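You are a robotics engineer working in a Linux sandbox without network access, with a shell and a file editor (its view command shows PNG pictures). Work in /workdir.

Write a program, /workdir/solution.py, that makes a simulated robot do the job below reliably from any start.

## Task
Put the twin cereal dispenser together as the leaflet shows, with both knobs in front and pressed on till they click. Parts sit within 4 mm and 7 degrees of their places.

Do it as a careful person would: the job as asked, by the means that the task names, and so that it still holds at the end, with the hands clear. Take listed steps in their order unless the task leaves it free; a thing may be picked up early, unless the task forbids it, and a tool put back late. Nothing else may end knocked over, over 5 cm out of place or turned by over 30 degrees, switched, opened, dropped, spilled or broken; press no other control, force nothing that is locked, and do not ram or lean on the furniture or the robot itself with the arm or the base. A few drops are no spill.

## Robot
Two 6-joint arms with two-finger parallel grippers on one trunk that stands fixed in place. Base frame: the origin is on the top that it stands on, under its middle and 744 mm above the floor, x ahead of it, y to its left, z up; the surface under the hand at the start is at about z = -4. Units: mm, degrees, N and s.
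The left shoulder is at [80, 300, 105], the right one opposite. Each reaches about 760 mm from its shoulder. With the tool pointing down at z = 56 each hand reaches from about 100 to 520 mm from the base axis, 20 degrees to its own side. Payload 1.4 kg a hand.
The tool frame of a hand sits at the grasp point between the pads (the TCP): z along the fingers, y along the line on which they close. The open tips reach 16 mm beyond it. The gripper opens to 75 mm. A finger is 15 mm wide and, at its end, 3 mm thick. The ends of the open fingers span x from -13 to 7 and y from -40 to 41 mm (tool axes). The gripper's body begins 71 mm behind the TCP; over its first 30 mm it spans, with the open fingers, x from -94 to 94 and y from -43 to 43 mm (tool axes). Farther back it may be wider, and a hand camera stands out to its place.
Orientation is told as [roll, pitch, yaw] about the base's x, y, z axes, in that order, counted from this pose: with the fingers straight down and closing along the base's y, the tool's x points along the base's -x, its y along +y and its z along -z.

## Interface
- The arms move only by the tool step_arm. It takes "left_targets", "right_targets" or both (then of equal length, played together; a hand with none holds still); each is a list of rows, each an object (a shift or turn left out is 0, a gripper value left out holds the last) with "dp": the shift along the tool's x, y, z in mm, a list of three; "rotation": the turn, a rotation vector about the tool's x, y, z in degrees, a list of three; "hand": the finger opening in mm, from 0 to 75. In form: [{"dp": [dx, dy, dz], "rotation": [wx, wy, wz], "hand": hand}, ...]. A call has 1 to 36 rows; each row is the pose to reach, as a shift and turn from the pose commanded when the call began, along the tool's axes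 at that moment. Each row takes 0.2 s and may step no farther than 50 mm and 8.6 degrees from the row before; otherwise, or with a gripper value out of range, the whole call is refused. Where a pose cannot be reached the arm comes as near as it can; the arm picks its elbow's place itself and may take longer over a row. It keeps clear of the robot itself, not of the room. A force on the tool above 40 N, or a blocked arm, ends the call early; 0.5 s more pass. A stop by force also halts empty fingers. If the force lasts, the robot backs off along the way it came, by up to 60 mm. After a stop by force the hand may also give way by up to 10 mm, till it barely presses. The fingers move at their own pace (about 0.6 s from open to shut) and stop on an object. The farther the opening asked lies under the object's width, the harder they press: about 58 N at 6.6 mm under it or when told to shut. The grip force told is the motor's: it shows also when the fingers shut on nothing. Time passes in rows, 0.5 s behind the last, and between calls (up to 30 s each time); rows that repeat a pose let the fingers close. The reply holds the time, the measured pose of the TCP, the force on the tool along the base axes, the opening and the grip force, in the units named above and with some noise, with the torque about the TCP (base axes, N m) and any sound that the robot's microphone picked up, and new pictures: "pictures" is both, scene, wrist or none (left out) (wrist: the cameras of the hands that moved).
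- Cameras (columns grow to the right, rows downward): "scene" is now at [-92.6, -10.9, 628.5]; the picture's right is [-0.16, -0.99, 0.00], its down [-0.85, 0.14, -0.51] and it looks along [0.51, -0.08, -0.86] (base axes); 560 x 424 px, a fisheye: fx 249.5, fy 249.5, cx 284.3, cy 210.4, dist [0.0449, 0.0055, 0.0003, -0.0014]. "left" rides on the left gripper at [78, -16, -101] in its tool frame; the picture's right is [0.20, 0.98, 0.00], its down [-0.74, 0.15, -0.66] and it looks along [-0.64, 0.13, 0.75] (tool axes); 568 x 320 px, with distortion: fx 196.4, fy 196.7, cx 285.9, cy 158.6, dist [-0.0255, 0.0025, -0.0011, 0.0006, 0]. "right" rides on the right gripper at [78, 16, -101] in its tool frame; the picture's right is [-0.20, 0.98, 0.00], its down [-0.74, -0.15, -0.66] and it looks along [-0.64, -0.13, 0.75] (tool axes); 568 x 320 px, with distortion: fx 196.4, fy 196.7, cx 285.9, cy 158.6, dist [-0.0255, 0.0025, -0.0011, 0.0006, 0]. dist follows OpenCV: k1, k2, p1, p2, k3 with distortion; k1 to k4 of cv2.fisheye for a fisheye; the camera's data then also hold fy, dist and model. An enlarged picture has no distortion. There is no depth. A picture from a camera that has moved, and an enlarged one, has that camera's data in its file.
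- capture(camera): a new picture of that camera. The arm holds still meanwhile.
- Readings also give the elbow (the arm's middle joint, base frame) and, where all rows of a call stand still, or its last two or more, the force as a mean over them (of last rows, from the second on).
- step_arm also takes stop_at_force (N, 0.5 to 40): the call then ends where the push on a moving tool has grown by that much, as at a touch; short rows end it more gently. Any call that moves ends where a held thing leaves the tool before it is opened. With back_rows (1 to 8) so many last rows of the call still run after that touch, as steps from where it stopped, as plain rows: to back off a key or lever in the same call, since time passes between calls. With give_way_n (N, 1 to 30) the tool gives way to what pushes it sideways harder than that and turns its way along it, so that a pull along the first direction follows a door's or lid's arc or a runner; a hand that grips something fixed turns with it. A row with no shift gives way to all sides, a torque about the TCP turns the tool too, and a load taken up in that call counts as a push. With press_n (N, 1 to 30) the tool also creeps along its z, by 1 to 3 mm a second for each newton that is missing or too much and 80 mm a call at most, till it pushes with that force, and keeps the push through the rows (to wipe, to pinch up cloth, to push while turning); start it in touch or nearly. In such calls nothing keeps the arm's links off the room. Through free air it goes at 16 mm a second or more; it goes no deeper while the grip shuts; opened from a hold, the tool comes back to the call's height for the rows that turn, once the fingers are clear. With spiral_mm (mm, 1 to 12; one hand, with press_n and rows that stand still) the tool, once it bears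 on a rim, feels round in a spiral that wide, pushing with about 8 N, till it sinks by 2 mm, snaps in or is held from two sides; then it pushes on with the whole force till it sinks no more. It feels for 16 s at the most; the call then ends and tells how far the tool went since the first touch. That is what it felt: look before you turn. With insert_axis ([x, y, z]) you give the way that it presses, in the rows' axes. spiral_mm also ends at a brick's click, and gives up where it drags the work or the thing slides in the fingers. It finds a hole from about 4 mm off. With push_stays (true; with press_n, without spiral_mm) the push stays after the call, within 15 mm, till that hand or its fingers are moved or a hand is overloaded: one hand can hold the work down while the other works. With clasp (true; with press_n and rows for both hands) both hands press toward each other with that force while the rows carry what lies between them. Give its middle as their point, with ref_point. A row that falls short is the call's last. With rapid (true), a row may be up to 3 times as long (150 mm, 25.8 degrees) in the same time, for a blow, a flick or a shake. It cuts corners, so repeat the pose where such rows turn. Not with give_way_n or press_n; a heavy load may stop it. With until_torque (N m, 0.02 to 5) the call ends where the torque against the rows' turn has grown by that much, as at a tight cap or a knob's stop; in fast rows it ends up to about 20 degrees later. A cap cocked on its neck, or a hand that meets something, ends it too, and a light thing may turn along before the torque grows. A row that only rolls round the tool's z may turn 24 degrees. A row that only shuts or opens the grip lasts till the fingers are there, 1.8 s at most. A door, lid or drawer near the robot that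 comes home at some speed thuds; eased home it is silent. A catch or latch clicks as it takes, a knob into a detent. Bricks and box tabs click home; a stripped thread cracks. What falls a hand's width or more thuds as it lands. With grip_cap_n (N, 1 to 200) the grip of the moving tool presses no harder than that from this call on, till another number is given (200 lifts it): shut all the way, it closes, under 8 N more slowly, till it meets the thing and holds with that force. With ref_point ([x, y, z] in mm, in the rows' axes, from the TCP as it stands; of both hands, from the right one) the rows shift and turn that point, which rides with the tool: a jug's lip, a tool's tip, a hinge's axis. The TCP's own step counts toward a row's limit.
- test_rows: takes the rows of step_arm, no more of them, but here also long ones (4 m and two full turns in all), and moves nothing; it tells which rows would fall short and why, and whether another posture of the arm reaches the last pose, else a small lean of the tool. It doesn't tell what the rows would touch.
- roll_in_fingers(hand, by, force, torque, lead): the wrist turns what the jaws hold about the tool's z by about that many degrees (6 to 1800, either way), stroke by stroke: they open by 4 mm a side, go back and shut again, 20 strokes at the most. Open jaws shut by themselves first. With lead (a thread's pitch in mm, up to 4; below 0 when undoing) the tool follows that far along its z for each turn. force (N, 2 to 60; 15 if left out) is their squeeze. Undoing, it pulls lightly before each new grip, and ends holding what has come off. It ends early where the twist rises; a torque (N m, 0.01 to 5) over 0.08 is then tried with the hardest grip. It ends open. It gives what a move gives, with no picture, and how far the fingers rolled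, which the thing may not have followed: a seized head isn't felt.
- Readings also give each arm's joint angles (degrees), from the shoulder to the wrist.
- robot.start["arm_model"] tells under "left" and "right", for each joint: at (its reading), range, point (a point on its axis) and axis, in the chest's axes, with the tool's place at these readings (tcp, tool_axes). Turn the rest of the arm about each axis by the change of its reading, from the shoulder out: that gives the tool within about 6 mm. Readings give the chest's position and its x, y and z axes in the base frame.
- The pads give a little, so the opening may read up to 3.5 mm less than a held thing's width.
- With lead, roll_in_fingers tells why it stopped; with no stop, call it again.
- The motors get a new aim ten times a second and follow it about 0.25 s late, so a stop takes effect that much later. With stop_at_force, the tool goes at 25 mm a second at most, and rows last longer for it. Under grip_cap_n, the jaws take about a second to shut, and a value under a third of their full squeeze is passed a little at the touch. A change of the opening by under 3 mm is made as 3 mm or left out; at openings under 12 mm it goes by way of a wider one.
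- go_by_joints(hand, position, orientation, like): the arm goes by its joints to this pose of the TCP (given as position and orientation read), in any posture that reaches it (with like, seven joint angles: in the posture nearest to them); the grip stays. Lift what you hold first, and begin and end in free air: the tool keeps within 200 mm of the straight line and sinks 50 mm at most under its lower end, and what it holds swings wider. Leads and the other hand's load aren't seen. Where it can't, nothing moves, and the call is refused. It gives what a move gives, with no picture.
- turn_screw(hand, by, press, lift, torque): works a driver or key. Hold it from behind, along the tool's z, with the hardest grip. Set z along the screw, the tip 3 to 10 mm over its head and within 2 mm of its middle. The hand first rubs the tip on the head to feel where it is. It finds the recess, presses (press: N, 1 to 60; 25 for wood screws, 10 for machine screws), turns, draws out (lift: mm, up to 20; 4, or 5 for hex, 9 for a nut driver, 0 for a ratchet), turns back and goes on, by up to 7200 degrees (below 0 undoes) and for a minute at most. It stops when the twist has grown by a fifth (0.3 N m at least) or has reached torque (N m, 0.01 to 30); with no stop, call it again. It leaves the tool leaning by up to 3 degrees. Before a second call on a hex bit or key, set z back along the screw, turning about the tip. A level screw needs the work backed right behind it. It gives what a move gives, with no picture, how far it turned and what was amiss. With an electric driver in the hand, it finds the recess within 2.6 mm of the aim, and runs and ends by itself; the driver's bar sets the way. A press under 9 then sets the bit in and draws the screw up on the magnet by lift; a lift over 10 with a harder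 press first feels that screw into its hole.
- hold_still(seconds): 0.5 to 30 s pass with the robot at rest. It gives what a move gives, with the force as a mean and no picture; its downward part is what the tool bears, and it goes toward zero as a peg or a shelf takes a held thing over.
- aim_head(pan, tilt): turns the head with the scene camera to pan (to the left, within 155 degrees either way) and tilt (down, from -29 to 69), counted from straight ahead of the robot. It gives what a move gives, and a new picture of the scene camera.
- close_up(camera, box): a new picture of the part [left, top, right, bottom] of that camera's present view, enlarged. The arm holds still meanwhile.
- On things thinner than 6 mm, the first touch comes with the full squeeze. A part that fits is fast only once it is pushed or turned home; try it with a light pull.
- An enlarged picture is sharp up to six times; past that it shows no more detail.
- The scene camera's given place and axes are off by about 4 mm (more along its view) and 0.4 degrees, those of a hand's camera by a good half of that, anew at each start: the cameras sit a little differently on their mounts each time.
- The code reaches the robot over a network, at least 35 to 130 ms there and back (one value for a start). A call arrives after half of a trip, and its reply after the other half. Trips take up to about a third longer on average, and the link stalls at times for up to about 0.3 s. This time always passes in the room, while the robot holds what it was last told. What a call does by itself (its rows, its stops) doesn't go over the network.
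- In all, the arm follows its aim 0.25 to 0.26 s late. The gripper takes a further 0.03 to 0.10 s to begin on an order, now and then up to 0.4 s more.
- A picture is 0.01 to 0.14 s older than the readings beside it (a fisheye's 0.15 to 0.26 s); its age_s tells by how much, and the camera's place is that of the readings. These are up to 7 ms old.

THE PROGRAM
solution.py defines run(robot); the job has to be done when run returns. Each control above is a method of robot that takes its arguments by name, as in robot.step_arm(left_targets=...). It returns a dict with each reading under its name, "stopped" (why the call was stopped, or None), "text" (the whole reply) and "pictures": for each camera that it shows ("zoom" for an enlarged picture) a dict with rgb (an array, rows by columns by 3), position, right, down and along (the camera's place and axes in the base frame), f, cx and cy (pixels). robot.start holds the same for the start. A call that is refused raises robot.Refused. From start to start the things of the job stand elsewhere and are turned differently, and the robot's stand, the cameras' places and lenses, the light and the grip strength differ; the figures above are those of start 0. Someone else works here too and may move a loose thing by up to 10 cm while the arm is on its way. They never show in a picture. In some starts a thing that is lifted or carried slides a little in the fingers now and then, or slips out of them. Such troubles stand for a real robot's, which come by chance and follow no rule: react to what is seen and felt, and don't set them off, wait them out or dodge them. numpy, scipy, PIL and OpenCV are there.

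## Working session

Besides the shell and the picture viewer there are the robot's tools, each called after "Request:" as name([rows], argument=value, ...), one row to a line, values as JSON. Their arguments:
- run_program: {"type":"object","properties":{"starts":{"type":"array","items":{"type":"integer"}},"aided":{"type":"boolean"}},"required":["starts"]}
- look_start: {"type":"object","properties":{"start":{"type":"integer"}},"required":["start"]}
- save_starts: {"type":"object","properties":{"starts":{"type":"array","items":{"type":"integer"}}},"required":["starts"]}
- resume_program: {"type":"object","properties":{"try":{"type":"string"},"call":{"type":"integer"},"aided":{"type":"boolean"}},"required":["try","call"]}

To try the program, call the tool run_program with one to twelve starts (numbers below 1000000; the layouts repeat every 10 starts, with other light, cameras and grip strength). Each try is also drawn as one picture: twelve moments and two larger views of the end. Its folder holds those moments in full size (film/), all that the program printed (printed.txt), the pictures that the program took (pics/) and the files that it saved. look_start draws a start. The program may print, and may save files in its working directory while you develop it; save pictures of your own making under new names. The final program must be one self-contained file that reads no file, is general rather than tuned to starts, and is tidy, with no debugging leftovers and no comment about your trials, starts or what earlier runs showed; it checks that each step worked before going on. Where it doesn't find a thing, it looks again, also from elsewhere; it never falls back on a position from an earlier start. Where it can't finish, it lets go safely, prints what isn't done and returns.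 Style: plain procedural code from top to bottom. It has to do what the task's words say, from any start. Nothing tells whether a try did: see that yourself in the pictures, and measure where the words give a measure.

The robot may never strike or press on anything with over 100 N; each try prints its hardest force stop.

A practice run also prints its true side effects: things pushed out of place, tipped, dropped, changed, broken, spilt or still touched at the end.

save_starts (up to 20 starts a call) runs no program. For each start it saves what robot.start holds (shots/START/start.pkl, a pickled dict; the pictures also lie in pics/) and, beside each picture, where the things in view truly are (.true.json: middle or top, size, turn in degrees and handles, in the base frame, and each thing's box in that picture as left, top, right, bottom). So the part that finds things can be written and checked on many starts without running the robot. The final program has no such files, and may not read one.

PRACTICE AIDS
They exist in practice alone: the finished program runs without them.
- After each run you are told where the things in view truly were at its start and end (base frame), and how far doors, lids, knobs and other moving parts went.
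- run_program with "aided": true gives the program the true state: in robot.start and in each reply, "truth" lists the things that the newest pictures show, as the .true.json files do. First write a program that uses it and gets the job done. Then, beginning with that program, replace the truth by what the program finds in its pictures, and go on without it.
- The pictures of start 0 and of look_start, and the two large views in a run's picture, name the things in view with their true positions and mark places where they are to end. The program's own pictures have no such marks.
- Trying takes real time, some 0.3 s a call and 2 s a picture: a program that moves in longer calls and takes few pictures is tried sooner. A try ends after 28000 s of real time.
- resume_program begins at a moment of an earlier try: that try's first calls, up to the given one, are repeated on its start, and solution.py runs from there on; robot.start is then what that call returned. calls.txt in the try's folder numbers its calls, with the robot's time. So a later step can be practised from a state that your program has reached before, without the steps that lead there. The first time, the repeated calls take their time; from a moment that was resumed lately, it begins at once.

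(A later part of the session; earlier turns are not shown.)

```bash
cd /workdir; cat src/j_job.py
```

```text
# ---------------------------------------------------------------- the job

# How far a part may be shifted and turned from where it is thought to be: in the hand, and in its seat.
HELD = {'chute': [2, 0.7, 3.5, 0.7, 2.5, 0.7], 'wheel': [2, 0.7, 3.5, 3, 2.5, 0.7], 'knob': [2, 0.7, 3.5, 3, 1.5, 0.4],
        'hopper': [3, 2, 3.5, 1.5, 2, 0.7], 'lid': [2, 0.7, 3.5, 0.7, 2.5, 2]}
SEATED = {'stand': [1, 1, 0, 0, 0, 0.5], 'chute': [0.8, 0.8, 0.4, 0.5, 0.5, 1.2],
          'wheel': [1.2, 0.5, 0.4, 10, 0.7, 0.7], 'knob': [2, 0.4, 0.4, 10, 1, 1],
          'hopper': [1, 1, 1, 1, 1, 1.5], 'lid': [1.5, 1.5, 1.5, 1.5, 1.5, 1.5]}
WELL_SEEN = {'chute': 0.38, 'wheel': 0.45, 'knob': 0.33, 'hopper': 0.45, 'lid': 0.47}
NUDGES = ((0.0, 0), (0.0, 0), (-1.6, 0), (1.6, 0), (0, 1.5), (0, -1.5), (-3.2, 0), (3.2, 0))


def loose_parts(job, kind=None):
    return [thing for thing in job['things'] if not is_assembled(job, thing) and kind in (None, thing['kind'])]


def missing(job, kind):
    return 2 - sum(thing['kind'] == kind for thing in job['things'])


def forget(job, thing):
    job['things'] = [other for other in job['things'] if other is not thing]


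def distrust(job, thing):
    """Has a thing sought anew, with a bias against the place where it seemed to be."""
    thing['distrusted'] = True
    job['doubtful'].append(middle(thing))


def is_certain(thing):
    return thing['share'] + thing['doubt'] > CERTAIN


def seek_stand(job):
    """Finds the stand; gives how far above the table it seems to be."""
    found = search(dict(job, things=loose_parts(job)), survey(job), 'scene', 'stand', 1, RESTS['stand'])
    if not found:
        raise Setback('the stand is not to be seen')
    job['stand'].update(found[0], T=pose([0, 0, -found[0]['T'][2, 3]]) @ found[0]['T'])
    return found[0]['T'][2, 3]


def seek_parts(job, name, views, tumbled=True):
    """Seeks the missing parts in a camera's views; small ones that were dropped also on the flat tops."""
    for kind in ('chute', 'wheel', 'hopper', 'lid', 'knob'):
        if missing(job, kind):
            job['things'] += search(job, views, name, kind, missing(job, kind), RESTS[kind][:None if tumbled else 1],
                                    (0, *SHELVES) if kind in job['dropped'] and kind != 'hopper' else (0,))


def aim_head(job, pan, tilt):
    picture = call(job, 'aim_head', pan=pan, tilt=tilt)['pictures']['scene']
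    job['cameras']['scene'] = make_view(picture, make_frame(pose([0, 0, 8]) @ told_pose(picture)))
    return take_view(job, 'scene')


def fence_in(job):
    """Keeps the arms off the walls at the table's ends, and off what stands at its back."""
    T, near, right, left = table_outline(job, [aim_head(job, pan, 45) for pan in (-90, 90)])
    note('table', bearing(T[:, 0]), near, right, left)
    wall = make_shape([box((0, 1000), (-1500, 1500), (0, 1200))], 300)
    job['walls'] = [make_frame(np.eye(4), make_frame(T @ pose(turn=[0, 0, heading]) @ pose([distance, 0, 0])), wall)
                    for heading, distance in ((0, near + 670), (-90, -right - 10), (90, left - 10))]
    job['fixtures'] += job['walls']


def correct_walls(job, thing):
    """Sets the walls back by a little where a part seems to lie in them."""
    for wall, most in zip(job['walls'], (50, 25, 25)):
        depth = apply(inv(where(wall['parent'])) @ where(thing), thing['shape']['corners'])[:, 0].max()
        wall['T'] = pose([np.clip(depth, 0, most) if is_certain(thing) or depth < 25 else 0, 0, 0])


def find_everything(job, pan):
    """Finds the stand and the parts from the head, and levels the head's camera on them."""
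    head, job['things'] = aim_head(job, pan, 55)['camera'], []
    head['T'] = pose([0, 0, -seek_stand(job)]) @ head['T']
    job['things'].append(job['stand'])
    seek_parts(job, 'scene', survey(job), False)
    free = [(head, [0, 0, 3, 0.4, 0.4, 0.4])] + [(thing, [4, 4, 0, 0, 0, 2]) for thing in job['things']]
    for _ in range(4):
        fit([thing['view'] for thing in job['things']], job['things'], free, everything(job), 0)
    seek_parts(job, 'scene', survey(job), False)


def is_still_there(job, thing):
    """Looks at a thing from the head, unless most of it is hidden from there."""
    wide = job['cameras']['scene']
    if len(visible_edges(wide, thing, everything(job))[0]) <= 0.35 * len(visible_edges(wide, thing)[0]):
        return True
    return best_fit(job, take_view(job, 'scene', extent(thing, 12)), thing, [thing['T']], 3, 5) > RECOGNISED


def check_stand(job):
    if not is_still_there(job, job['stand']):
        park_both(job)
        seek_stand(job)


def take_stock(job, kind):
    """Checks that all is where it was, and seeks what is not: a part of this kind also with the hands' cameras."""
    park_both(job)
    for thing in loose_parts(job):
        if thing.get('distrusted') or not is_still_there(job, thing):
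            forget(job, thing)
    check_stand(job)
    if len(job['things']) <= 2 * len(SEATS):
        seek_parts(job, 'scene', survey(job))
    for y, x in itertools.product((-330, -90, 150, 390, 600), (480, 260)):
        arm = job['arms']['left' if y > 0 else 'right']
        if not loose_parts(job, kind) and watch(job, arm, np.array([x, y, 0]), (280, 400), (50, 80)):
            seek_parts(job, arm['side'], [take_view(job, arm['side'])])
            park(job, arm)


def calibrate(job, arm):
    """Learns where the hand's camera sits and how far the arm is from its readings."""
    side, stand = arm['side'], job['stand']
    camera, front = job['cameras'][side]['camera'], apply(stand['T'], [-40, 0, 60])
    for rise in (47, 22):
        if not any(watch(job, arm, front, (350 - 7 * slack, 350 + 7 * slack), (rise - slack, rise + slack))
                   for slack in (7, 16, 26)):
            raise Setback(f'the {side} hand cannot look at the stand')
        view = take_view(job, side, apply(arm['hand']['T'], box((-20, 8), (-55, 55), (-25, 20))))
        fit([view], arm['fingers'], [(camera, [2.5, 2.5, 3.5, 0.15, 0.15, 0.15])], arm['fingers'], 120)
        view = take_view(job, side)
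        if not sum(measure(job, [view], [(stand, np.zeros(6))], tries, 0.38) for tries in (300, 400)):
            raise Setback('the stand is not where it was')


def get_ready(job):
    """Raises the hands, finds the things and tunes both arms to what the head sees."""
    fence_in(job)
    for arm in job['arms'].values():
        move_to(job, arm, tool_pose(arm['hand']['T'][:3, 3] + [0, 0, 110], 0, 30), 15)
    for pan in (10, 0, 20, 5):
        try:
            park_both(job)
            find_everything(job, pan)
            vs_truth(job)
            for arm in job['arms'].values():
                calibrate(job, arm)
                park(job, arm)
            return
        except Setback as setback:
            note('SETBACK', setback)
            print(f'Looking again: {setback}.')
    raise Failure('the stand could not be made out')


def look_at_part(job, arm, thing, from_afar):
    """Measures a loose part from the hand; once the head has found it there twice, a poor fit close by will do."""
    kind, views = thing['kind'], [take_view(job, arm['side'], extent(thing, 14))]
    if from_afar and 'dist' not in views[0]:
        views.append(take_view(job, arm['side']))
    for slack in (0, 5, 10) if from_afar else (0,):
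        enough = WELL_SEEN[kind] if slack or thing['width'] == GRIPS[kind][0][0] else min(WELL_SEEN.values())
        if measure(job, views, [(thing, on_table(thing, 3 + slack, 5))], 90 + 30 * slack, enough, slack):
            return
    confirmed = any(norm(middle(thing) - point) < 10 for point in job['doubtful'])
    if not (confirmed and measure(job, views, [(thing, on_table(thing, 3, 5))], 0, 0.6 * WELL_SEEN[kind])):
        raise Setback(f'a {kind} is not where it was')


def has_hold_of(arm, thing):
    return max(thing['width'] - 5, 1.2) < arm['gap'] < thing['width'] + 3


def grip(job, arm, thing, grasp):
    """Takes the open fingers round the part, looking on the way, and shuts them."""
    for start, end in ((STAND_OFF, 25), (25, 0), (12, 0), (12, 0)):
        look_at_part(job, arm, thing, start == STAND_OFF)
        tool = where(thing) @ grasp
        if norm(offset(tool, arm['hand']['T'])[:3]) < 2:
            break
        glide(job, arm, *(backed_off(tool, way, thing, thing['width']) for way in (start, end)), 3 if end else 1.3)
    set_gap(job, arm, 0)
    if not has_hold_of(arm, thing):
        raise Setback(f"the fingers did not get hold of the {thing['kind']}")
    arm['load'], thing['propped'] = thing, False
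    thing.update(parent=arm['hand'], T=inv(moved(grasp, offset(tool, arm['hand']['T']) * [1, 0, 1, 0, 1, 0])))


def look_at_load(job, arm):
    thing = arm['load']
    view = take_view(job, arm['side'], extent(thing, 10))
    if not any(measure(job, [view], [(thing, doubt * np.array(HELD[thing['kind']]))]) for doubt in (1, 2.5)):
        raise Setback(f"the {thing['kind']} is not to be seen in the hand")


def draw_back(job, arm, distance):
    """Lifts the held part, or draws it to the front if it is a knob up at its shaft."""
    T = where(arm['load'])
    way = -T[:3, 0] if arm['load']['kind'] == 'knob' and T[2, 3] > SHELVES[1] + 21 else np.eye(3)[2]
    move_to(job, arm, pose(distance * way) @ arm['hand']['T'])


def pick(job, plan):
    """Goes to a part, grips and lifts it, and sees how it lies in the hand."""
    arm, thing = plan['arm'], plan['thing']
    grasp, width, _ = (column[plan['grasp']] for column in GRASPS[thing['kind']])
    thing.update(T=plan['origin'], grasp=plan['grasp'], width=width)
    travel(job, arm, plan['postures'][1], width + 17)
    try:
        grip(job, arm, thing, grasp)
    except Setback:
        if not arm['adrift']:
            distrust(job, thing)
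        set_gap(job, arm, width + 17)
        move_to(job, arm, backed_off(arm['hand']['T'], 30, thing, width))
        raise
    draw_back(job, arm, LIFT)
    look_at_load(job, arm)


def cameras_on(job, arm, seat):
    """Brings a free hand's camera to bear on a seat, if it can; gives the cameras that look at it."""
    watching = any(watch(job, arm, where(seat)[:3, 3], (240, far), (0, 35)) for far in (360, 480))
    note('watching', watching, arm['posture'].round())
    return ['scene', arm['side']] if watching else ['scene']


def views_of_seat(job, thing, seat, cameras):
    mouth = apply(off_seat(thing['kind'], seat, SEAT_DEPTH[thing['kind']]), box(*[(-55, 55)] * 3))
    return [take_view(job, name, np.vstack([mouth, extent(thing, 6)])) for name in cameras]


def holders_of(seat):
    return [(holder, SEATED[holder['kind']]) for holder in lineage(seat['parent'])]


def look_at_seat(job, thing, seat, cameras):
    """Measures a held part and what it is to sit on; gives how it lies to its seat, whose roll follows a round part."""
    views, spread = views_of_seat(job, thing, seat, cameras), np.array(HELD[thing['kind']])
    if not any(measure(job, views, [(thing, doubt * spread)] + holders_of(seat)) for doubt in (1, 2.5)):
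        raise Setback(f"the {thing['kind']} is not to be seen at its seat")
    if not any(likeness(job, view, holder) > RECOGNISED for holder in lineage(seat['parent']) for view in views):
        raise Setback('the dispenser is not where it was')
    if thing['kind'] in ROUND:
        seat['T'] = seat['T'] @ pose(turn=[offset(where(seat), where(thing))[3], 0, 0])
    return offset(where(seat), where(thing))


def check_seat(job, thing, seat, cameras):
    """Takes a part that was let go as seated, unless the pictures show it askew or not at all."""
    kind, views, fits = thing['kind'], views_of_seat(job, thing, seat, cameras), []
    thing.update(T=seat['T'], parent=seat['parent'])
    measure(job, views, holders_of(seat)[::-1] + [(thing, SEATED[kind])])
    for change in [np.zeros(6), *job['dice'].normal([0, 0, 4, 0, 0, 0], 4.5, (5, 6))]:
        thing['T'] = moved(seat['T'], change)
        for spread in ([4] * 6, [2] * 6) if fits else (SEATED[kind],):
            found, _ = fit(views, [thing], [(thing, spread)], everything(job), 60)
        fits.append((found[0] - (0.06 if fits else 0), offset(seat['T'], thing['T'])))
    share, miss = max(fits, key=lambda result: result[0])
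    note('seated', kind, miss, fits[0][0], max(f[0] for f in fits[1:]))
    in_place = share > SEEN and norm(miss[:3]) < 4 and norm(miss[4 if kind in ROUND else 3:]) < 3.5
    if not ('snap' in job['heard'] if kind == 'knob' else in_place):
        thing.update(T=moved(where(seat), miss), parent=None)
        raise Setback(f'the {kind} does not sit in its place')
    thing['T'] = moved(seat['T'], miss * ([1, 0, 0, 1, 0, 0] if kind in ROUND else [1, 1, 0, 0, 0, 1]))


def line_up(job, arm, thing, seat, aside, cameras):
    """Brings the held part just before its seat, and so far aside, till the pictures show it there."""
    kind = thing['kind']
    for attempt in range(10):
        distance = SEAT_DEPTH[kind] + (4 if attempt else 11)
        start, goal = (off_seat(kind, seat, d) @ pose(aside) @ inv(thing['T']) for d in (distance + 9, distance))
        glide(job, arm, start, goal, 0.5 if attempt else 2)
        look_at_seat(job, thing, seat, cameras)
        miss = offset(off_seat(kind, seat, SEAT_DEPTH[kind] + 4) @ pose(aside), where(thing))
        note('line_up', kind, miss)
        sideways = np.delete(miss[:3], 0 if kind == 'knob' else 2)
        if max(norm(sideways) / 0.7, norm(miss[:3]) / 2.2, norm(miss[3:]) / 1.2) < max(1, attempt / 3):
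            return
    raise Setback(f'the {kind} cannot be lined up')


def let_go(job, arm, holder):
    thing, arm['load'] = arm['load'], None
    attach(thing, holder)
    play(job, arm, [arm['angles'] + arm['sag']])
    set_gap(job, arm, thing['width'] + 12)
    move_to(job, arm, backed_off(arm['hand']['T'], STAND_OFF, thing, thing['width']))


def press_on(job, arm, knob):
    """Pushes the knob ever harder, and downwards too so that the stand stays put; tells whether it clicked."""
    rest, start = arm['angles'] + arm['sag'], where(knob)[:3, 3]
    for force in range(6, 35, 2):
        if 'snap' in job['heard'] or norm(where(knob)[:3, 3] - start) > 15 or norm(arm['force']) > 35:
            break
        push = job['stand']['T'][:3, :3] @ [force, 0, -min(0.9 * force, 18)]
        play(job, arm, [rest + lead_for_force(arm, start, push)] * 3)
        note('press', force, where(knob)[:3, 3] - start, arm['force'])
    play(job, arm, steps(arm['command'], rest, 1))
    return 'snap' in job['heard']


def insert(job, arm, thing, seat, cameras):
    """Lines the part up and puts it in; where it does not go in, tries again a little aside."""
    kind = thing['kind']
    axis = 0 if kind == 'knob' else 2
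    for nudge in NUDGES:
        line_up(job, arm, thing, seat, np.insert(nudge, axis, 0) + [0, 0, 0.6], cameras)
        checkpoint(job, 'lined')
        job['heard'] = ''
        go_on(job, arm, (where(seat) - off_seat(kind, seat, SEAT_DEPTH[kind] + 9))[:3, 3])
        note('down', kind, offset(where(seat), where(thing)), arm['force'])
        short = abs(look_at_seat(job, thing, seat, cameras)[axis])
        note('short', short)
        if press_on(job, arm, thing) if kind == 'knob' and short < 11 else short < 3.8:
            return
        draw_back(job, arm, SEAT_DEPTH[kind] + 15 - short)
    raise Setback(f'the {kind} does not go in')


def place(job, plan):
    """Carries the held part to its seat and puts it in, with the other hand's camera looking on."""
    arm, thing, seat = plan['arm'], plan['thing'], plan['seat']
    kind = thing['kind']
    travel(job, arm, joints_for(arm['side'], off_seat(kind, seat, SEAT_DEPTH[kind] + 22) @ inv(thing['T'])))
    cameras = [arm['side']] + cameras_on(job, job['arms'][OTHER[arm['side']]], seat)
    look_at_seat(job, thing, seat, cameras)
    insert(job, arm, thing, seat, cameras)
    let_go(job, arm, seat['parent'])
    check_seat(job, thing, seat, cameras)


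def put_down(job, arm, spot):
    thing = arm['load']
    travel(job, arm, joints_for(arm['side'], pose([0, 0, LIFT]) @ spot @ inv(thing['T'])))
    measure(job, [take_view(job, arm['side'])], [(thing, HELD[thing['kind']])])
    glide(job, arm, *(pose([0, 0, height]) @ spot @ inv(thing['T']) for height in (25, 10)), 2)
    go_on(job, arm, [0, 0, -15])
    let_go(job, arm, None)
    thing['T'] = spot


def shove(job, thing):
    """Pushes a part that lies on the table into free room, if a hand can."""
    plan = is_certain(thing) and extent(thing, 0)[:, 2].min() < 20 and plan_shove(job, thing)
    note('shove', bool(plan), middle(thing).round())
    if plan:
        arm, postures = plan
        set_gap(job, arm, 0)
        travel(job, arm, postures[0])
        forget(job, thing)
        follow(job, arm, steps_along([*postures, *postures[:-5:-1]], 1.5))


def install(job, kind):
    """Takes one more part of this kind a step nearer to its seat."""
    for _ in range(3):
        take_stock(job, kind)
        if loose_parts(job, kind):
            break
        job['doubtful'] = []
    else:
        raise Failure(f'no loose {kind} is to be found')
    seat = free_seats(job, kind)[0]
    side = apply(inv(job['stand']['T']), where(seat)[:3, 3])[1]
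    thing = max(loose_parts(job, kind), key=lambda thing: side * thing['T'][1, 3])
    correct_walls(job, thing)
    plan = plan_next_move(job, thing, seat)
    if plan is None:
        distrust(job, thing)
        shove(job, thing)
        raise Setback(f'a {kind} lay so that no hand could take it')
    note('plan', kind, plan['arm']['side'], plan['merit'], np.degrees(np.arccos(-GRASPS[kind][0][plan['grasp']][2, 2])), thing['T'][:2, 3].round(), where(plan['seat'])[:3, 3].round())
    job['tried'].append(plan['postures'][0])
    pick(job, plan)
    if plan['seat']['parent']:
        place(job, plan)
    else:
        put_down(job, plan['arm'], plan['seat']['T'])


def free_hand(job, arm):
    """Puts down what the hand still holds; if that has slipped out, draws the hand away from it."""
    thing = arm['load']
    if thing is None:
        return
    if has_hold_of(arm, thing):
        if clearances(job, arm, arm['posture'], arm['gap']).min() < 3:
            draw_back(job, arm, SEAT_DEPTH[thing['kind']] + 10)
        check_stand(job)
        put_down(job, arm, spot_for_load(job, arm))
        forget(job, thing)
        return
    attach(thing, None)
    arm['load'], away = None, backed_off(arm['hand']['T'], 30, thing, thing['width'])
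    job['dropped'].append(thing['kind'])
    seats = [seat for seat in free_seats(job, thing['kind']) if norm(offset(where(seat), thing['T'])[:2]) < 25]
    if not seats:
        forget(job, thing)
    if clearances(job, arm, joints_for(arm['side'], away), 12, thing).min() > 10:
        set_gap(job, arm, arm['gap'] + 12)
        move_to(job, arm, away)
    for seat in seats:
        park_both(job)
        check_seat(job, thing, seat, cameras_on(job, arm, seat))


def assemble(job, kind):
    """Seats both parts of a kind, beginning anew after a setback."""
    job['tried'] = []
    for _ in range(18):
        try:
            for arm in job['arms'].values():
                free_hand(job, arm)
            checkpoint(job, kind)
            if free_seats(job, kind):
                install(job, kind)
        except (Setback, job['robot'].Refused) as setback:
            note('SETBACK', setback)
            print(f'Trying again: {setback}.')
            call(job, 'hold_still', seconds=2)
        if not free_seats(job, kind):
            return
    raise Failure(f'a {kind} could not be seated')


def run(robot):
    job = make_job(robot)
    to_do = list(SEATS)
    try:
        get_ready(job)
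        while to_do:
            assemble(job, to_do[0])
            to_do.pop(0)
    except (Failure, Setback, robot.Refused) as trouble:
        note('SETBACK final', trouble)
        print(f"Not done: the {'s, '.join(to_do)}s, as {trouble}.")
    for step, arm in itertools.product((free_hand, park), job['arms'].values()):
        try:
            step(job, arm)
        except (Setback, robot.Refused) as trouble:
            print(f"The {arm['side']} hand is not clear: {trouble}.")
```

```bash
cd /workdir; cat src/h_plan.py; diff /tmp/src_028/f_robot.py src/f_robot.py; diff /tmp/src_028/i_move.py src/i_move.py
```

```text
# ---------------------------------------------------------------- planning

FAR = 40.0
STAND_OFF = 45.0
LIFT = 30.0
JOINT_MARGIN = 6.0
SEATS = {'chute': ('stand', [(x, y, 95) for x, y in HOLES]), 'wheel': ('chute', [(0, 0, 45.25)]),
         'knob': ('wheel', [(-47, 0, 0)]), 'hopper': ('chute', [(0, 0, 54)]), 'lid': ('hopper', [(0, 0, 143)])}
SEAT_DEPTH = {'chute': 18.5, 'wheel': 37.0, 'knob': 16.5, 'hopper': 8.0, 'lid': 7.0}
# Ways to hold a part: its width, the point that the fingers aim at, how far their tips pass
# that point along x and z, the tool's headings, and its least and greatest lean.
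GRIPS = {'chute': [(58, (0, 0, 42), (8, 0, 6), (0, 90), (-180, 179))]
         + [(3.3, (-14, y, 56), (0, 0, 8), (0, 90), (-10, 11)) for y in (-27.4, 27.4)],
         'wheel': [(25, (0, 0, 18.5), (11, 0, 11), (0, 180), (-15, 58))],
         'knob': [(38.4, (0, 0, 0), (3, 0, 7), (0, 180), (-180, 179)), (24, (0, 0, 0), (5, 0, 5), (90, 270), (-30, 29)),
                  (44.0, (1, 0, 0), (3, 0, 7), (150, 210, 330, 390), (-40, 41))],
         'hopper': [(3.5, (0, y, 144), (14, 0, 14), (0,), (-15, 64)) for y in (-53.5, 53.5)]
         + [(3.4, (0, y, 144), (0, 0, 6), (0,), (-32.5, -16)) for y in (-53.5, 53.5)]
         + [(64.8, (0, 0, 4), (-12, 0, 4), (0,), (-232.5, -89))],
         'lid': [(25.6, (0, 0, 27), (7, 0, 7), (0, -30, 30), (-15, 58))]}
USUAL_LEAN = {'chute': 25, 'wheel': 25, 'knob': 45, 'hopper': 45, 'lid': 45}


def transformed(poses, points):
    return points @ poses[..., :3, :3].swapaxes(-1, -2) + poses[..., None, :3, 3]


def distance_to(shape, poses, points):
    """Least distance, up to FAR, of each set of points from a shape at one pose or at one pose each."""
    local = transformed(np.linalg.inv(poses), points)
    near = ((local > shape['corners'].min(0) - FAR) & (local < shape['corners'].max(0) + FAR)).all(-1)
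    distance = np.full(near.shape, FAR)
    distance[near] = -depth_in(shape['solids'], local[near])
    return distance.min(-1)


def clearances(job, arm, postures, gap, spared=None):
    """For each posture, how near the arm and its load come to the table, to the arm itself and to each other thing."""
    links = link_poses(arm['side'], np.atleast_2d(postures))
    parts = [arm['hand']['shape']['surface']]
    parts += [finger['shape']['surface'] + [0, sign * gap / 2, 0] for finger, sign in zip(arm['fingers'], (1, -1))]
    if arm['load'] is not None and arm['load'] is not spared:
        parts.append(apply(arm['load']['T'], arm['load']['shape']['surface']))
    hand = transformed(links[:, 6], np.vstack(parts))
    points = np.concatenate([hand] + [transformed(links[:, k], arm['links'][k]['shape']['surface']) for k in (2, 3)], 1)
    distances = [points[..., 2].min(1)] + [distance_to(arm['links'][k]['shape'], links[:, k], hand) - 8 for k in (0, 1)]
    low, high = points.min(1) - FAR, points.max(1) + FAR
    for frame in job['things'] + job['fixtures'] + limbs(job['arms'][OTHER[arm['side']]]):
        corners = extent(frame, 0)
        near = ((corners.max(0) > low) & (corners.min(0) < high)).all(1)
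        distances.append(np.full(len(links), FAR))
        if near.any() and frame is not spared and frame is not arm['load']:
            distances[-1][near] = distance_to(frame['shape'], where(frame), points[near])
    return np.transpose(distances)


def steps(start, goal, size):
    return np.linspace(start, goal, 2 + int(norm(goal - start) / size))[1:]


def steps_along(route, size):
    return np.vstack([steps(a, b, size) for a, b in zip(route, route[1:])])


def shortened(route, is_free, margin):
    """Leaves out the corners of a route, or pulls them in, as far as the way stays free."""
    for share in (0.6, 0.4, 0.25):
        for k in range(len(route) - 2, 0, -1):
            before, corner, after = route[k - 1:k + 2]
            if is_free(before, after, margin):
                del route[k]
                continue
            nearest = min(steps(before, after, 5), key=lambda posture: norm(posture - corner))
            corner = corner + share * (nearest - corner)
            if is_free(before, corner, margin) and is_free(corner, after, margin):
                route[k] = corner
    return route


def find_route(job, arm, goal):
    """Postures that lead to the goal and, but for the very ends, keep as clear of things as can be; or None."""
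    ends = np.array([arm['posture'], goal])
    at_ends, least_room = clearances(job, arm, ends, arm['gap']), min(0, joint_room(ends).min() - 1)

    def is_free(a, b, margin):
        postures = steps(a, b, margin / 6)
        from_ends = norm(postures[:, None] - ends, axis=2, keepdims=True)
        needed = np.minimum(margin, (np.minimum(at_ends, 15) - 3 + margin / 30 * from_ends).min(1))
        thirds = (slice(k, None, 3) for k in range(min(3, len(postures))))
        return joint_room(postures).min() > least_room and all(
            (clearances(job, arm, postures[third], arm['gap']) > needed[third]).all() for third in thirds)

    trees = [[[end]] for end in ends]
    for margin, attempt in itertools.product((25, 18, 12, 8), range(300)):
        if attempt == 0 and is_free(*ends, margin):
            return steps(*ends, 3)
        grown, other = trees[attempt % 2], trees[1 - attempt % 2]
        branch = grown[job['dice'].integers(len(grown))]
        via = job['dice'].uniform(0, 0.8) * (ends.mean(0) - branch[-1]) + job['dice'].normal([0, -15, -8, 0, 0, 0], 16)
        via = branch[-1] + job['dice'].uniform(0.1, 1) * via
        if joint_room(via) > JOINT_MARGIN and abs(via[4]) < 70 and is_free(branch[-1], via, margin):
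            grown.append(branch + [via])
            for partner in sorted(other, key=lambda path: len(path) + norm(path[-1] - via) / 20)[:3]:
                if is_free(via, partner[-1], margin):
                    route = (grown[-1] + partner[::-1])[::-1 if attempt % 2 else 1]
                    return steps_along(shortened(route, is_free, margin), 3)
    return None


def effort(job, arm, route):
    """Grows with how far and how high a route carries the hand, and with how near it comes to things."""
    nearness = np.maximum(0, 25 - clearances(job, arm, route, arm['gap']).min(1))
    return (forward(arm['side'], route)[:, 2, 3] + 12 * nearness).sum()


def is_assembled(job, thing):
    return any(frame is job['stand'] for frame in lineage(thing))


def free_seats(job, kind):
    """Seats that wait for a part of this kind, as frames on the part that takes it."""
    holder_kind, spots = SEATS[kind]
    seats = [make_frame(pose(spot, [-rotvec(holder['T'])[0] if kind == 'knob' else 0, 0, 0]), holder)
             for holder in job['things'] if holder['kind'] == holder_kind and is_assembled(job, holder)
             for spot in spots]
    fitted = [where(thing)[:3, 3] for thing in job['things'] if thing['kind'] == kind and is_assembled(job, thing)]
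    return [seat for seat in seats if all(norm(where(seat)[:3, 3] - spot) > 40 for spot in fitted)]


def off_seat(kind, seat, distance):
    """The part's pose so far before its seat: in front of it for a knob, else above."""
    return where(seat) @ pose([-distance, 0, 0] if kind == 'knob' else [0, 0, distance])


def grasps(kind):
    """Tool poses on a part in its own axes, each with its width and with how unusual it is."""
    for width, aim, beyond, headings, leans in GRIPS[kind]:
        for heading, lean in itertools.product(headings, np.arange(*leans, 2.5)):
            way = rot([0, -lean, 0]) @ [0, 0, -1]
            tool = tool_pose(aim + beyond * way / abs(way).max(), 0, lean) @ pose([0, 0, -15])
            oddness = abs(lean - USUAL_LEAN[kind]) + max(0, heading - 30) + abs(width - GRIPS[kind][0][0])
            yield pose(turn=[0, 0, heading]) @ tool, width, oddness


GRASPS = {kind: [np.array(column) for column in zip(*grasps(kind))] for kind in GRIPS}


def backed_off(tools, distance, part, widths):
    """Tool poses drawn back along the fingers and upwards, or out of the part's mouth if they are astride its wall."""
    out = (0.2 if part['parent'] else 1.5) * np.where(np.less(widths, 4)[..., None], where(part)[:3, 2], [0, 0, 1])
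    closing, ahead = tools[..., :3, 1], tools[..., :3, 2]
    way = out - ahead - (out * closing).sum(-1, keepdims=True) * closing
    result = tools.copy()
    result[..., :3, 3] += distance * way / norm(way, axis=-1, keepdims=True)
    return result


def ways_to_hold(job, arm, kind, seat):
    """For each grasp of a part at a seat or on a spot: the postures there and next to it, and a merit."""
    tools, widths, oddness = GRASPS[kind]
    at = where(seat) @ tools
    before = off_seat(kind, seat, SEAT_DEPTH[kind] + 20) @ tools if seat['parent'] else pose([0, 0, LIFT]) @ at
    postures = joints_for(arm['side'], np.stack([at, backed_off(at, STAND_OFF, seat, widths), before], axis=1))
    room = np.minimum(joint_room(motor_angles(arm, postures)) + [2, 6, 6], 78 - abs(postures[..., 4])).min(1)
    lowest = transformed(at, np.vstack([limb['shape']['corners'] for limb in limbs(arm)[4:]]))[..., 2].min(1)
    merit = np.minimum(room, 14) - 0.01 * abs(postures[:, 0, 4:]).sum(1) - (0.15 if seat['parent'] else 0.01) * oddness
    turn = inv(job['stand']['T']) @ where(seat)
    turned_round = kind not in ROUND and turn[2, 2] > 0.9 and abs(bearing(turn[:, 0])) > 180 / len(SYMMETRIES[kind])
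    merit += seat.get('worth', 0) - 10 * turned_round
    for posture in job['tried']:
        merit -= 4 * (norm(postures[:, 0] - posture, axis=1) < 12)
    usable = (room > JOINT_MARGIN - 1) & (lowest > 3.5) & (oddness < (45 if seat['parent'] else np.inf))
    return {'arm': arm, 'seat': seat, 'postures': postures, 'merit': np.where(usable, merit, -np.inf),
            'free': {}, 'refusals': {}}


def free_room(job, thing, end, k):
    """How much room the open hand has with grasp k at one end of a part's way."""
    if k not in end['free']:
        gap = min(75, GRASPS[thing['kind']][1][k] + 16)
        allowance = 6 if end['seat']['parent'] else 0
        end['free'][k] = clearances(job, end['arm'], end['postures'][k], gap, thing).min() + allowance
    return end['free'][k]


def refusals_at(job, end, k):
    if k not in end['refusals']:
        end['refusals'][k] = refusals(job, end['arm'], end['postures'][k])
    return end['refusals'][k]


def plan_transfer(job, thing, origin, ends):
    """The arm, grasp and end that leave most room at both ends of a part's way, or None."""
    kind, best = thing['kind'], None
    starts = [ways_to_hold(job, arm, kind, make_frame(origin @ turn))
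              for arm in job['arms'].values() for turn in SYMMETRIES[kind]]
    pairs = [(start, end) for start in starts for end in ends if start['arm'] is end['arm']]
    merits = np.array([start['merit'] + end['merit'] - 14 for start, end in pairs])
    for pair, k in np.argwhere(np.isfinite(merits))[np.argsort(-merits[np.isfinite(merits)])]:
        (start, end), merit = pairs[pair], merits[pair, k]
        if best and merit <= best['merit'] + 0.5:
            break
        if any(free_room(job, thing, one, k) < 3.5 for one in (start, end)):
            continue
        merit -= max(0, (7 if kind in ROUND else 14) - min(start['free'][k], end['free'][k]))
        for one in (start, end):
            if merit > (best['merit'] if best else -np.inf):
                merit -= refusals_at(job, one, k) if refusals_at(job, one, k) < 12 else np.inf
        if merit > (best['merit'] if best else -np.inf):
            best = {'merit': merit, 'thing': thing, 'arm': end['arm'], 'grasp': k,
                    'origin': start['seat']['T'], 'postures': start['postures'][k], 'seat': end['seat']}
    return best


def ends_at(job, kind, seat):
    return [ways_to_hold(job, arm, kind, seat) for arm in job['arms'].values()]


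def free_spots(job, thing):
    """Random poses in which a part can rest on the table, well away from everything else."""
    rests = RESTS[thing['kind']]
    others = [frame for frame in job['things'] + job['fixtures'] if frame is not thing]
    for x, y, heading in job['dice'].uniform((140, -380, -180), (500, 500, 180), (4000, 3)):
        T = pose([x, y, 0], [0, 0, heading]) @ rests[job['dice'].integers(len(rests) + 1) % len(rests)]
        surface = apply(T, thing['shape']['surface'])
        if all(distance_to(other['shape'], where(other), surface) > 38 for other in others):
            yield make_frame(T)


def plan_next_move(job, thing, seat):
    """Takes a part straight to its seat if that goes well, else to a spot from which fewer moves lead there, or any."""
    ends, spots = ends_at(job, thing['kind'], seat), free_spots(job, thing)
    for good_enough in (5, -3, -11, -20, -40, -60):
        plan = plan_transfer(job, thing, thing['T'], ends)
        if plan and plan['merit'] > good_enough:
            return plan
        stops = [(spot, plan_transfer(job, thing, spot['T'], ends)) for spot in itertools.islice(spots, 90)]
        for spot, onward in stops:
            if onward:
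                ends += ends_at(job, thing['kind'], dict(spot, worth=onward['merit'] - 18))
    for spot in spots:
        ends += ends_at(job, thing['kind'], dict(spot, worth=-80))
    return plan_transfer(job, thing, thing['T'], ends)


def plan_shove(job, thing):
    """An arm and the postures with which its shut fingers push a part some way into free room, or None."""
    surface, best = apply(thing['T'], thing['shape']['surface']), (-np.inf, None)
    others = [frame for frame in job['things'] + job['fixtures'] if frame is not thing]
    for arm, _ in itertools.product(job['arms'].values(), range(500)):
        heading, aside, lean = job['dice'].uniform((-180, -70, -20), (180, 70, 60))
        way, aim = rot([0, 0, heading])[:, 0], (middle(thing) + 2 * job['dice'].choice(surface)) / 3
        tool = tool_pose(aim, bearing(aim - BASE[arm['side']]) + aside, lean) @ pose([0, 0, -15])
        tools = np.array([pose(distance * way) @ tool for distance in range(-180, 80, 10)])
        gaps = distance_to(thing['shape'], thing['T'], transformed(tools, arm['fingers'][0]['shape']['surface']))
        touch = np.argmax(gaps < 0)
        postures = joints_for(arm['side'], tools[touch - 3:touch + 7])
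        if touch < 3 or joint_room(postures).min() < JOINT_MARGIN or abs(postures[:, 4]).max() > 70:
            continue
        if min(clearances(job, arm, postures, 0, thing).min(), clearances(job, arm, postures[0], 0).min()) < 14:
            continue
        shifted = surface + np.outer((0, 20, 40, 60), way)[:, None]
        room = np.array([distance_to(other['shape'], where(other), shifted) for other in others])
        merit = room[:, -1].sum() - 0.3 * abs(shifted[-1, :, 0].mean() - 300)
        if merit > best[0] and (room > np.minimum(room[:, :1] - 2, 15)).all():
            best = best if refusals(job, arm, postures[[0, -1]]) else (merit, (arm, postures))
    return best[1]


def spot_for_load(job, arm):
    """A free spot on which the hand can put its load down, at best so that it can go on from there to a seat."""
    thing, options = arm['load'], []
    seated = ends_at(job, thing['kind'], free_seats(job, thing['kind'])[0])
    for spot in free_spots(job, thing):
        end, k = ways_to_hold(job, arm, thing['kind'], spot), thing['grasp']
        if np.isfinite(end['merit'][k]) and free_room(job, thing, end, k) > 3.5 and not refusals_at(job, end, k):
            onward = plan_transfer(job, thing, spot['T'], seated)
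            options.append((end['merit'][k] + (onward['merit'] if onward else -20), spot['T']))
        if len(options) > 15:
            break
    if not options:
        raise Setback(f"there is no room to put the {thing['kind']} down")
    return max(options, key=lambda option: option[0])[1]
27,28c27,28
< def make_thing(kind, T, parent=None):
<     return dict(make_frame(T, parent, SHAPES[kind]), kind=kind)
---
> def make_thing(kind, T, propped=False):
>     return dict(make_frame(T, None, SHAPES[kind]), kind=kind, propped=propped)
125,126c125,126
< def measure(job, views, subjects, tries=90, enough=SEEN):
<     """Fits the subjects, each (thing, spread), and the hands that took the views.
---
> def measure(job, views, subjects, tries=90, enough=SEEN, slack=0):
>     """Fits the subjects, each (thing, spread), and the hands that took the views, with so much more drift.
130a131,132
>     for arm in arms:
>         arm['doubt'] += slack * np.diag(ERROR_DRIFT ** 2)
137a140,141
>         for arm in arms:
>             arm['doubt'] -= slack * np.diag(ERROR_DRIFT ** 2)
57a58,59
>             if arm['adrift']:
>                 anchor(job, arm, arm['angles'])
73c75
< def anchor(job, arm):
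---
> def anchor(job, arm, command):
75c77
<     T = forward(arm['side'], arm['command'])
---
>     T = forward(arm['side'], command)
78c80
<     arm['adrift'] = False
---
>     arm.update(command=command, adrift=False)
89c91
<         anchor(job, arm)
---
>         anchor(job, arm, arm['command'])
```

```bash
cd /workdir; cat src/f_robot.py src/i_move.py
```

```text
# ---------------------------------------------------------------- readings and pictures

# How large the errors of true_pose may be, and how much they may change from one posture to another.
ERROR_SPREAD = np.r_[15, 15, 15, 1.2, 1.2, 1.8, 3, 2, 3, [1.0] * 6, 1.5, 1.5, 1.5, 0.3, 0.3, 0.3]
ERROR_DRIFT = np.r_[0.7, 0.7, 0.7, [0.25] * 6, [0.0] * 6, 0.3, 0.3, 0.3, 0.05, 0.05, 0.05]
TIP_ERROR = 7.0
SEEN = 0.3


class Setback(Exception):
    """A step did not work out, and may be tried again."""


class Failure(Exception):
    """The job cannot be finished."""


def make_arm(side):
    hand = make_frame(np.eye(4), None, palm_shape(side))
    return {'side': side, 'hand': hand, 'fingers': [make_frame(np.eye(4), hand, finger_shape(s)) for s in (1, -1)],
            'links': [make_frame(np.eye(4), None, shape) for shape in link_shapes()],
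            'errors': np.zeros(len(ERROR_SPREAD)), 'doubt': np.diag(ERROR_SPREAD ** 2), 'looked_at': np.zeros(6),
            'sag': np.zeros(6), 'adrift': True, 'load': None}


def make_thing(kind, T, propped=False):
    return dict(make_frame(T, None, SHAPES[kind]), kind=kind, propped=propped)


def make_job(robot):
    """All that is known about the robot and the things, as it stands at the start."""
    trunk = box((-100, 45), (-45, 45), (0, 700))
    plates = [box((18, 100), (y - 108, y + 108), (0, 5)) for _, y, _ in BASE.values()]
    job = {'robot': robot, 'arms': {side: make_arm(side) for side in BASE},
           'stand': make_thing('stand', np.eye(4)), 'things': [], 'walls': [],
           'fixtures': [make_frame(np.eye(4), None, make_shape([body], 50)) for body in [trunk] + plates],
           'cameras': {}, 'heard': '', 'tried': [], 'doubtful': [], 'dropped': [], 'dice': np.random.default_rng(1)}
    take_readings(job, robot.start)
    for name, picture in robot.start['pictures'].items():
        camera = make_frame(told_pose(picture))
        if name in BASE:
            attach(camera, job['arms'][name]['hand'])
        job['cameras'][name] = make_view(picture, camera)
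    for arm in job['arms'].values():
        spread, reading = hand_spread(arm), np.diag([1, 1, 1, 0, 0, 0]) / TIP_ERROR ** 2
        learn_errors(arm, np.linalg.inv(np.linalg.inv(spread @ spread.T) + reading))
        arm['command'] = arm['angles']
    return job


def place_arm(arm):
    """Puts an arm's frames where its readings and its known errors say they are."""
    arm['hand']['T'] = true_pose(arm['side'], arm['errors'], arm['angles'])
    arm['posture'] = joints_for(arm['side'], arm['hand']['T'])
    for finger, sign in zip(arm['fingers'], (1, -1)):
        finger['T'] = pose([0, sign * arm['gap'] / 2, 0])
    for link, T in zip(arm['links'], link_poses(arm['side'], arm['posture'])):
        link['T'] = T


def take_readings(job, reply):
    for side, arm in job['arms'].items():
        if side + '_position' in reply:
            turn = Rotation.from_euler('xyz', reply[side + '_orientation'], degrees=True).as_matrix() @ DOWN
            arm.update(angles=joints_for(side, pose(reply[side + '_position'], turn)),
                       gap=reply[side + '_finger_gap'], force=np.array(reply[side + '_wrist_force']))
            place_arm(arm)


def call(job, control, **arguments):
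    reply = getattr(job['robot'], control)(**arguments)
    take_readings(job, reply)
    job['heard'] += str(reply.get('heard', ''))
    return reply


def limbs(arm):
    return arm['links'] + [arm['hand']] + arm['fingers']


def everything(job):
    return job['things'] + [frame for arm in job['arms'].values() for frame in limbs(arm)]


def middle(frame):
    return apply(where(frame), frame['shape']['surface'].mean(0))


def extent(frame, margin):
    """Corners of a box round a frame's shape, in the world."""
    corners = frame['shape']['corners']
    return apply(where(frame), box(*zip(corners.min(0) - margin, corners.max(0) + margin)))


def take_view(job, name, points=None):
    """A new picture of a camera, enlarged round the points where these are given and in view."""
    wide = job['cameras'][name]
    if points is not None:
        pixels = np.clip(project(wide, points), 0, wide['size'])
        if np.ptp(pixels, axis=0).min() > 12 and np.ptp(pixels, axis=0).max() < 280:
            reply = call(job, 'close_up', camera=name, box=np.r_[pixels.min(0), pixels.max(0)].tolist())
            return make_view(reply['pictures']['zoom'], wide['camera'])
    return make_view(call(job, 'capture', camera=name)['pictures'][name], wide['camera'])


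def hand_spread(arm):
    """How far the hand may be from where the arm's errors, as known so far, put it."""
    way = min(1.0, 0.03 + norm(arm['angles'] - arm['looked_at']) / 25)
    arm.update(doubt=arm['doubt'] + way * np.diag(ERROR_DRIFT ** 2), looked_at=arm['angles'])
    nudged = [true_pose(arm['side'], arm['errors'] + 0.01 * unit, arm['angles']) for unit in np.eye(len(ERROR_SPREAD))]
    arm['rates'] = np.array([offset(arm['hand']['T'], T) * 100 for T in nudged]).T
    return np.linalg.cholesky(arm['rates'] @ arm['doubt'] @ arm['rates'].T)


def learn_errors(arm, covariance):
    """A Kalman step that takes the hand's pose as seen over into the arm's errors."""
    expected = arm['rates'] @ arm['doubt'] @ arm['rates'].T
    gain = arm['doubt'] @ arm['rates'].T @ np.linalg.inv(expected)
    for _ in range(3):
        arm['errors'] += gain @ offset(true_pose(arm['side'], arm['errors'], arm['angles']), arm['hand']['T'])
    arm['doubt'] -= gain @ (expected - covariance) @ gain.T


def measure(job, views, subjects, tries=90, enough=SEEN, slack=0):
    """Fits the subjects, each (thing, spread), and the hands that took the views, with so much more drift.

    Tells whether the first subject was seen; if it was not, nothing is changed.
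    """
    arms = [arm for arm in job['arms'].values() if any(view['camera']['parent'] is arm['hand'] for view in views)]
    for arm in arms:
        arm['doubt'] += slack * np.diag(ERROR_DRIFT ** 2)
    free = [(arm['hand'], hand_spread(arm)) for arm in arms] + subjects
    before = [frame['T'] for frame, _ in free]
    things = [subjects[0][0]] + [thing for thing in job['things'] if thing is not subjects[0][0]]
    found, covariances = fit(views, things, free, everything(job), tries)
    if found[0] < enough:
        for (frame, _), T in zip(free, before):
            frame['T'] = T
        for arm in arms:
            arm['doubt'] -= slack * np.diag(ERROR_DRIFT ** 2)
        return False
    for arm, covariance in zip(arms, covariances):
        learn_errors(arm, covariance)
        place_arm(arm)
    return True

# ---------------------------------------------------------------- moving

# How many degrees each joint trails its command, and how many N m bend it by a radian.
FRICTION = np.array([0.28, 0.7, 0.75, 0.58, 0.38, 0.3])
STIFFNESS = np.array([80.0, 80, 80, 10, 10, 10])
LEEWAY = ((0, 0, 0), (-5, 5, 0), (-5, -5, 0), (-16, 0, 0), (0, 16, 0), (0, -16, 0))


def rows_for(arm, commands):
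    changes = [offset(forward(arm['side'], arm['command']), T) for T in forward(arm['side'], commands)]
    return [{'dp': change[:3].tolist(), 'rotation': change[3:].tolist()} for change in changes]


def short_rows(reply):
    """Numbers of the rows that, as a reply tells, fall short."""
    listed = re.search(r'row ([\d, ]+) \(row', reply['text'])
    return [int(number) for number in listed[1].split(',')] if listed else []


def refusals(job, arm, postures):
    """How many poses on and next to the ways from the first posture to the others lie too near the robot's body."""
    postures = np.vstack([postures, (postures[0] + postures[1:]) / 2])
    tools = forward(arm['side'], motor_angles(arm, postures) + arm['sag'])
    if transformed(tools, arm['hand']['shape']['corners'])[..., 0].min() > 180:
        return 0
    goals = joints_for(arm['side'], np.array([pose(shift) @ T for T in tools for shift in LEEWAY]))
    commands = np.vstack([np.linspace(arm['command'], goals[0], 7)[1:], goals])
    try:
        reply = call(job, 'test_rows', **{arm['side'] + '_targets': rows_for(arm, commands)})
    except job['robot'].Refused:
        return len(goals)
    return sum(row > 6 for row in short_rows(reply))


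def shy_away(job, arm):
    """Takes a hand a little away from the robot's body, next to which it cannot move freely."""
    T = arm['hand']['T']
    way = min((np.array([T[0, 3] - 60, T[1, 3] - y, 40]) for y in (-300, 0, 300)), key=norm)
    call(job, 'step_arm', **{arm['side'] + '_targets': [{'dp': (15 * way @ T[:3, :3] / norm(way)).tolist()}]})


def play(job, arm, commands, gap=None, most_lag=np.inf):
    """Sends the motors through these angles; eases off and gives up where they lag behind by more than so much."""
    side, commands = arm['side'], steps_along([arm['command'], *np.clip(commands, *LIMITS.T)], 3.2)
    for chunk in np.array_split(commands, 1 + len(commands) // 32):
        rows = rows_for(arm, chunk)
        if gap is not None:
            rows[0]['hand'] = float(min(gap, 75))
        reply = call(job, 'step_arm', **{side + '_targets': rows})
        if "meet the robot's body" in reply['text']:
            shy_away(job, arm)
        if reply['stopped'] or short_rows(reply):
            arm.update(command=arm['angles'], adrift=True)
            raise Setback(f"the {side} arm stopped: {reply['stopped'] or 'out of reach'}")
        arm['command'] = chunk[-1]
        if abs(arm['command'] - arm['angles']).max() > most_lag:
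            if arm['adrift']:
                anchor(job, arm, arm['angles'])
            play(job, arm, [arm['angles']])
            arm['sag'] = np.zeros(6)
            raise Setback(f'something is in the way of the {side} arm')


def follow(job, arm, postures, gap=None):
    """Moves through postures, leading each joint by its friction and its sag."""
    angles = motor_angles(arm, np.array(postures))
    commands, way = [], np.zeros(6)
    for before, after in zip([arm['angles'], *angles], angles):
        way = np.where(abs(after - before) > 1e-6, np.sign(after - before), way)
        commands.append(after + arm['sag'] + way * FRICTION)
    play(job, arm, commands, gap, 8)


def anchor(job, arm, command):
    """Makes the commanded pose known again, which it is not at the start and after a stop."""
    T = forward(arm['side'], command)
    orientation = Rotation.from_matrix(T[:3, :3] @ DOWN).as_euler('xyz', degrees=True)
    call(job, 'go_by_joints', hand=arm['side'], position=T[:3, 3].tolist(), orientation=orientation.tolist())
    arm.update(command=command, adrift=False)


def travel(job, arm, goal, gap=None):
    """Takes an arm through free air to a posture, by a short and low way if it carries something."""
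    routes = [find_route(job, arm, goal) for _ in range(1 if arm['load'] is None else 8)]
    routes = [route for route in routes if route is not None]
    if not routes:
        raise Setback(f"there is no free way for the {arm['side']} arm")
    follow(job, arm, min(routes, key=lambda route: effort(job, arm, route)), gap)
    if arm['adrift']:
        anchor(job, arm, arm['command'])
    arm['sag'] += 0.7 * np.clip(goal - arm['posture'], -3, 3)


def park(job, arm):
    """Takes an arm up and out of the head's view of the table."""
    goal = joints_for(arm['side'], tool_pose([280, BASE[arm['side']][1], 440], 0, 82))
    if norm(goal - arm['posture']) > 8:
        travel(job, arm, goal)


def park_both(job):
    for arm in sorted(job['arms'].values(), key=lambda arm: job['dice'].random()):
        park(job, arm)


def straight(arm, start, goal, size):
    """Postures along a straight way of the tool, both ends included, as far as it is within reach."""
    change = offset(start, goal)
    count = 1 + int(max(norm(change[:3]) / size, norm(change[3:]) / 2))
    postures = joints_for(arm['side'], np.array([moved(start, change * k / count) for k in range(count + 1)]))
    postures = postures[joint_room(motor_angles(arm, postures)) > -2]
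    if len(postures) < 2:
        raise Setback(f"the {arm['side']} arm does not reach far enough")
    return postures


def glide(job, arm, start, goal, tolerance):
    """Runs up to the goal, each joint always the same way, till the readings say that it is there."""
    postures = straight(arm, start, goal, 3.5)
    way = postures[-1] - postures[0]
    run_up = np.copysign(np.maximum(abs(way), 0.5), way + 0.05)
    postures -= np.linspace(1, 0, len(postures))[:, None] * (run_up - way)
    line = (goal - start)[:3, 3]
    point = np.zeros(3) if arm['load'] is None else arm['load']['T'][:3, 3]
    for attempt in range(8):
        follow(job, arm, [postures[0], *postures])
        arm['sag'] += (0.5 if attempt else 0.9) * np.clip(postures[-1] - arm['posture'], -1.5, 1.5)
        miss = (apply(goal, point) - apply(arm['hand']['T'], point)) / (1 + attempt / 8)
        if norm(np.cross(miss, line)) < tolerance * norm(line) and norm(miss) < max(tolerance, 1.3):
            return


def go_on(job, arm, shift, size=2.0):
    """Shifts the tool from where it is, keeping the lead that the motors have now."""
    angles = motor_angles(arm, straight(arm, arm['hand']['T'], pose(shift) @ arm['hand']['T'], size))
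    play(job, arm, angles[1:] + arm['command'] - angles[0])


def lead_for_force(arm, point, force):
    """How far the motors have to be led so that this point of the tool pushes with this force."""
    links = link_poses(arm['side'], arm['posture'])
    return np.degrees(np.cross(joint_axes(links), point - links[:6, :3, 3]) @ force / 1000 / STIFFNESS)


def move_to(job, arm, goal, size=5.0):
    follow(job, arm, straight(arm, arm['hand']['T'], goal, size)[1:])


def set_gap(job, arm, gap):
    play(job, arm, [arm['command']] * 2, gap)


def watch(job, arm, target, distances, rises):
    """Takes a hand's camera where it sees the target, so far off and so steeply, and otherwise than the others do."""
    side, best = arm['side'], (-np.inf, None)
    mount = job['cameras'][side]['camera']['T'][:3, 3]
    eyes = np.array([where(job['cameras'][name]['camera'])[:3, 3] for name in ('scene', OTHER[side])])
    others, cloud = job['things'] + limbs(job['arms'][OTHER[side]]), box(*[(-25, 0, 25)] * 3)
    for _ in range(120):
        aside, distance, rise = job['dice'].uniform(*np.transpose([(-45, 45), distances, rises]))
        heading = bearing(target - BASE[side]) + aside
        sight = (rot([0, 0, heading]) @ rot([0, rise, 0]))[:, 0]
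        eye = target - distance * sight
        posture = joints_for(side, tool_pose(eye, heading + 0.4 * mount[1], 64 - rise) @ pose(-mount))
        at_ease = joint_room(posture) > 10 and abs(posture[4]) < 60 and abs(posture[0] - heading) < 80
        if at_ease and clearances(job, arm, posture, 75).min() > 30:
            links = link_poses(side, posture)[[0, 1, 2, 3, 6, 6]]
            own = [make_frame(T, None, limb['shape']) for limb, T in zip(limbs(arm), links)]
            covered = np.any([hidden(frame, target - 70 * sight + cloud, eye, 0) for frame in others], axis=0).mean()
            in_the_way = np.any([hidden(frame, target + 2 * cloud, eyes[0], 10) for frame in own], axis=0).mean()
            crosswise = norm(np.cross(sight, target - eyes), axis=1) / norm(target - eyes, axis=1)
            merit = 0.5 * crosswise.sum() - covered - in_the_way - distance / 1000 - abs(posture[4]) / 600
            best = max(best, (merit, posture), key=lambda option: option[0])
    if best[1] is None or find_route(job, arm, best[1]) is None:
        return False
    travel(job, arm, best[1], 75)
    return True
```

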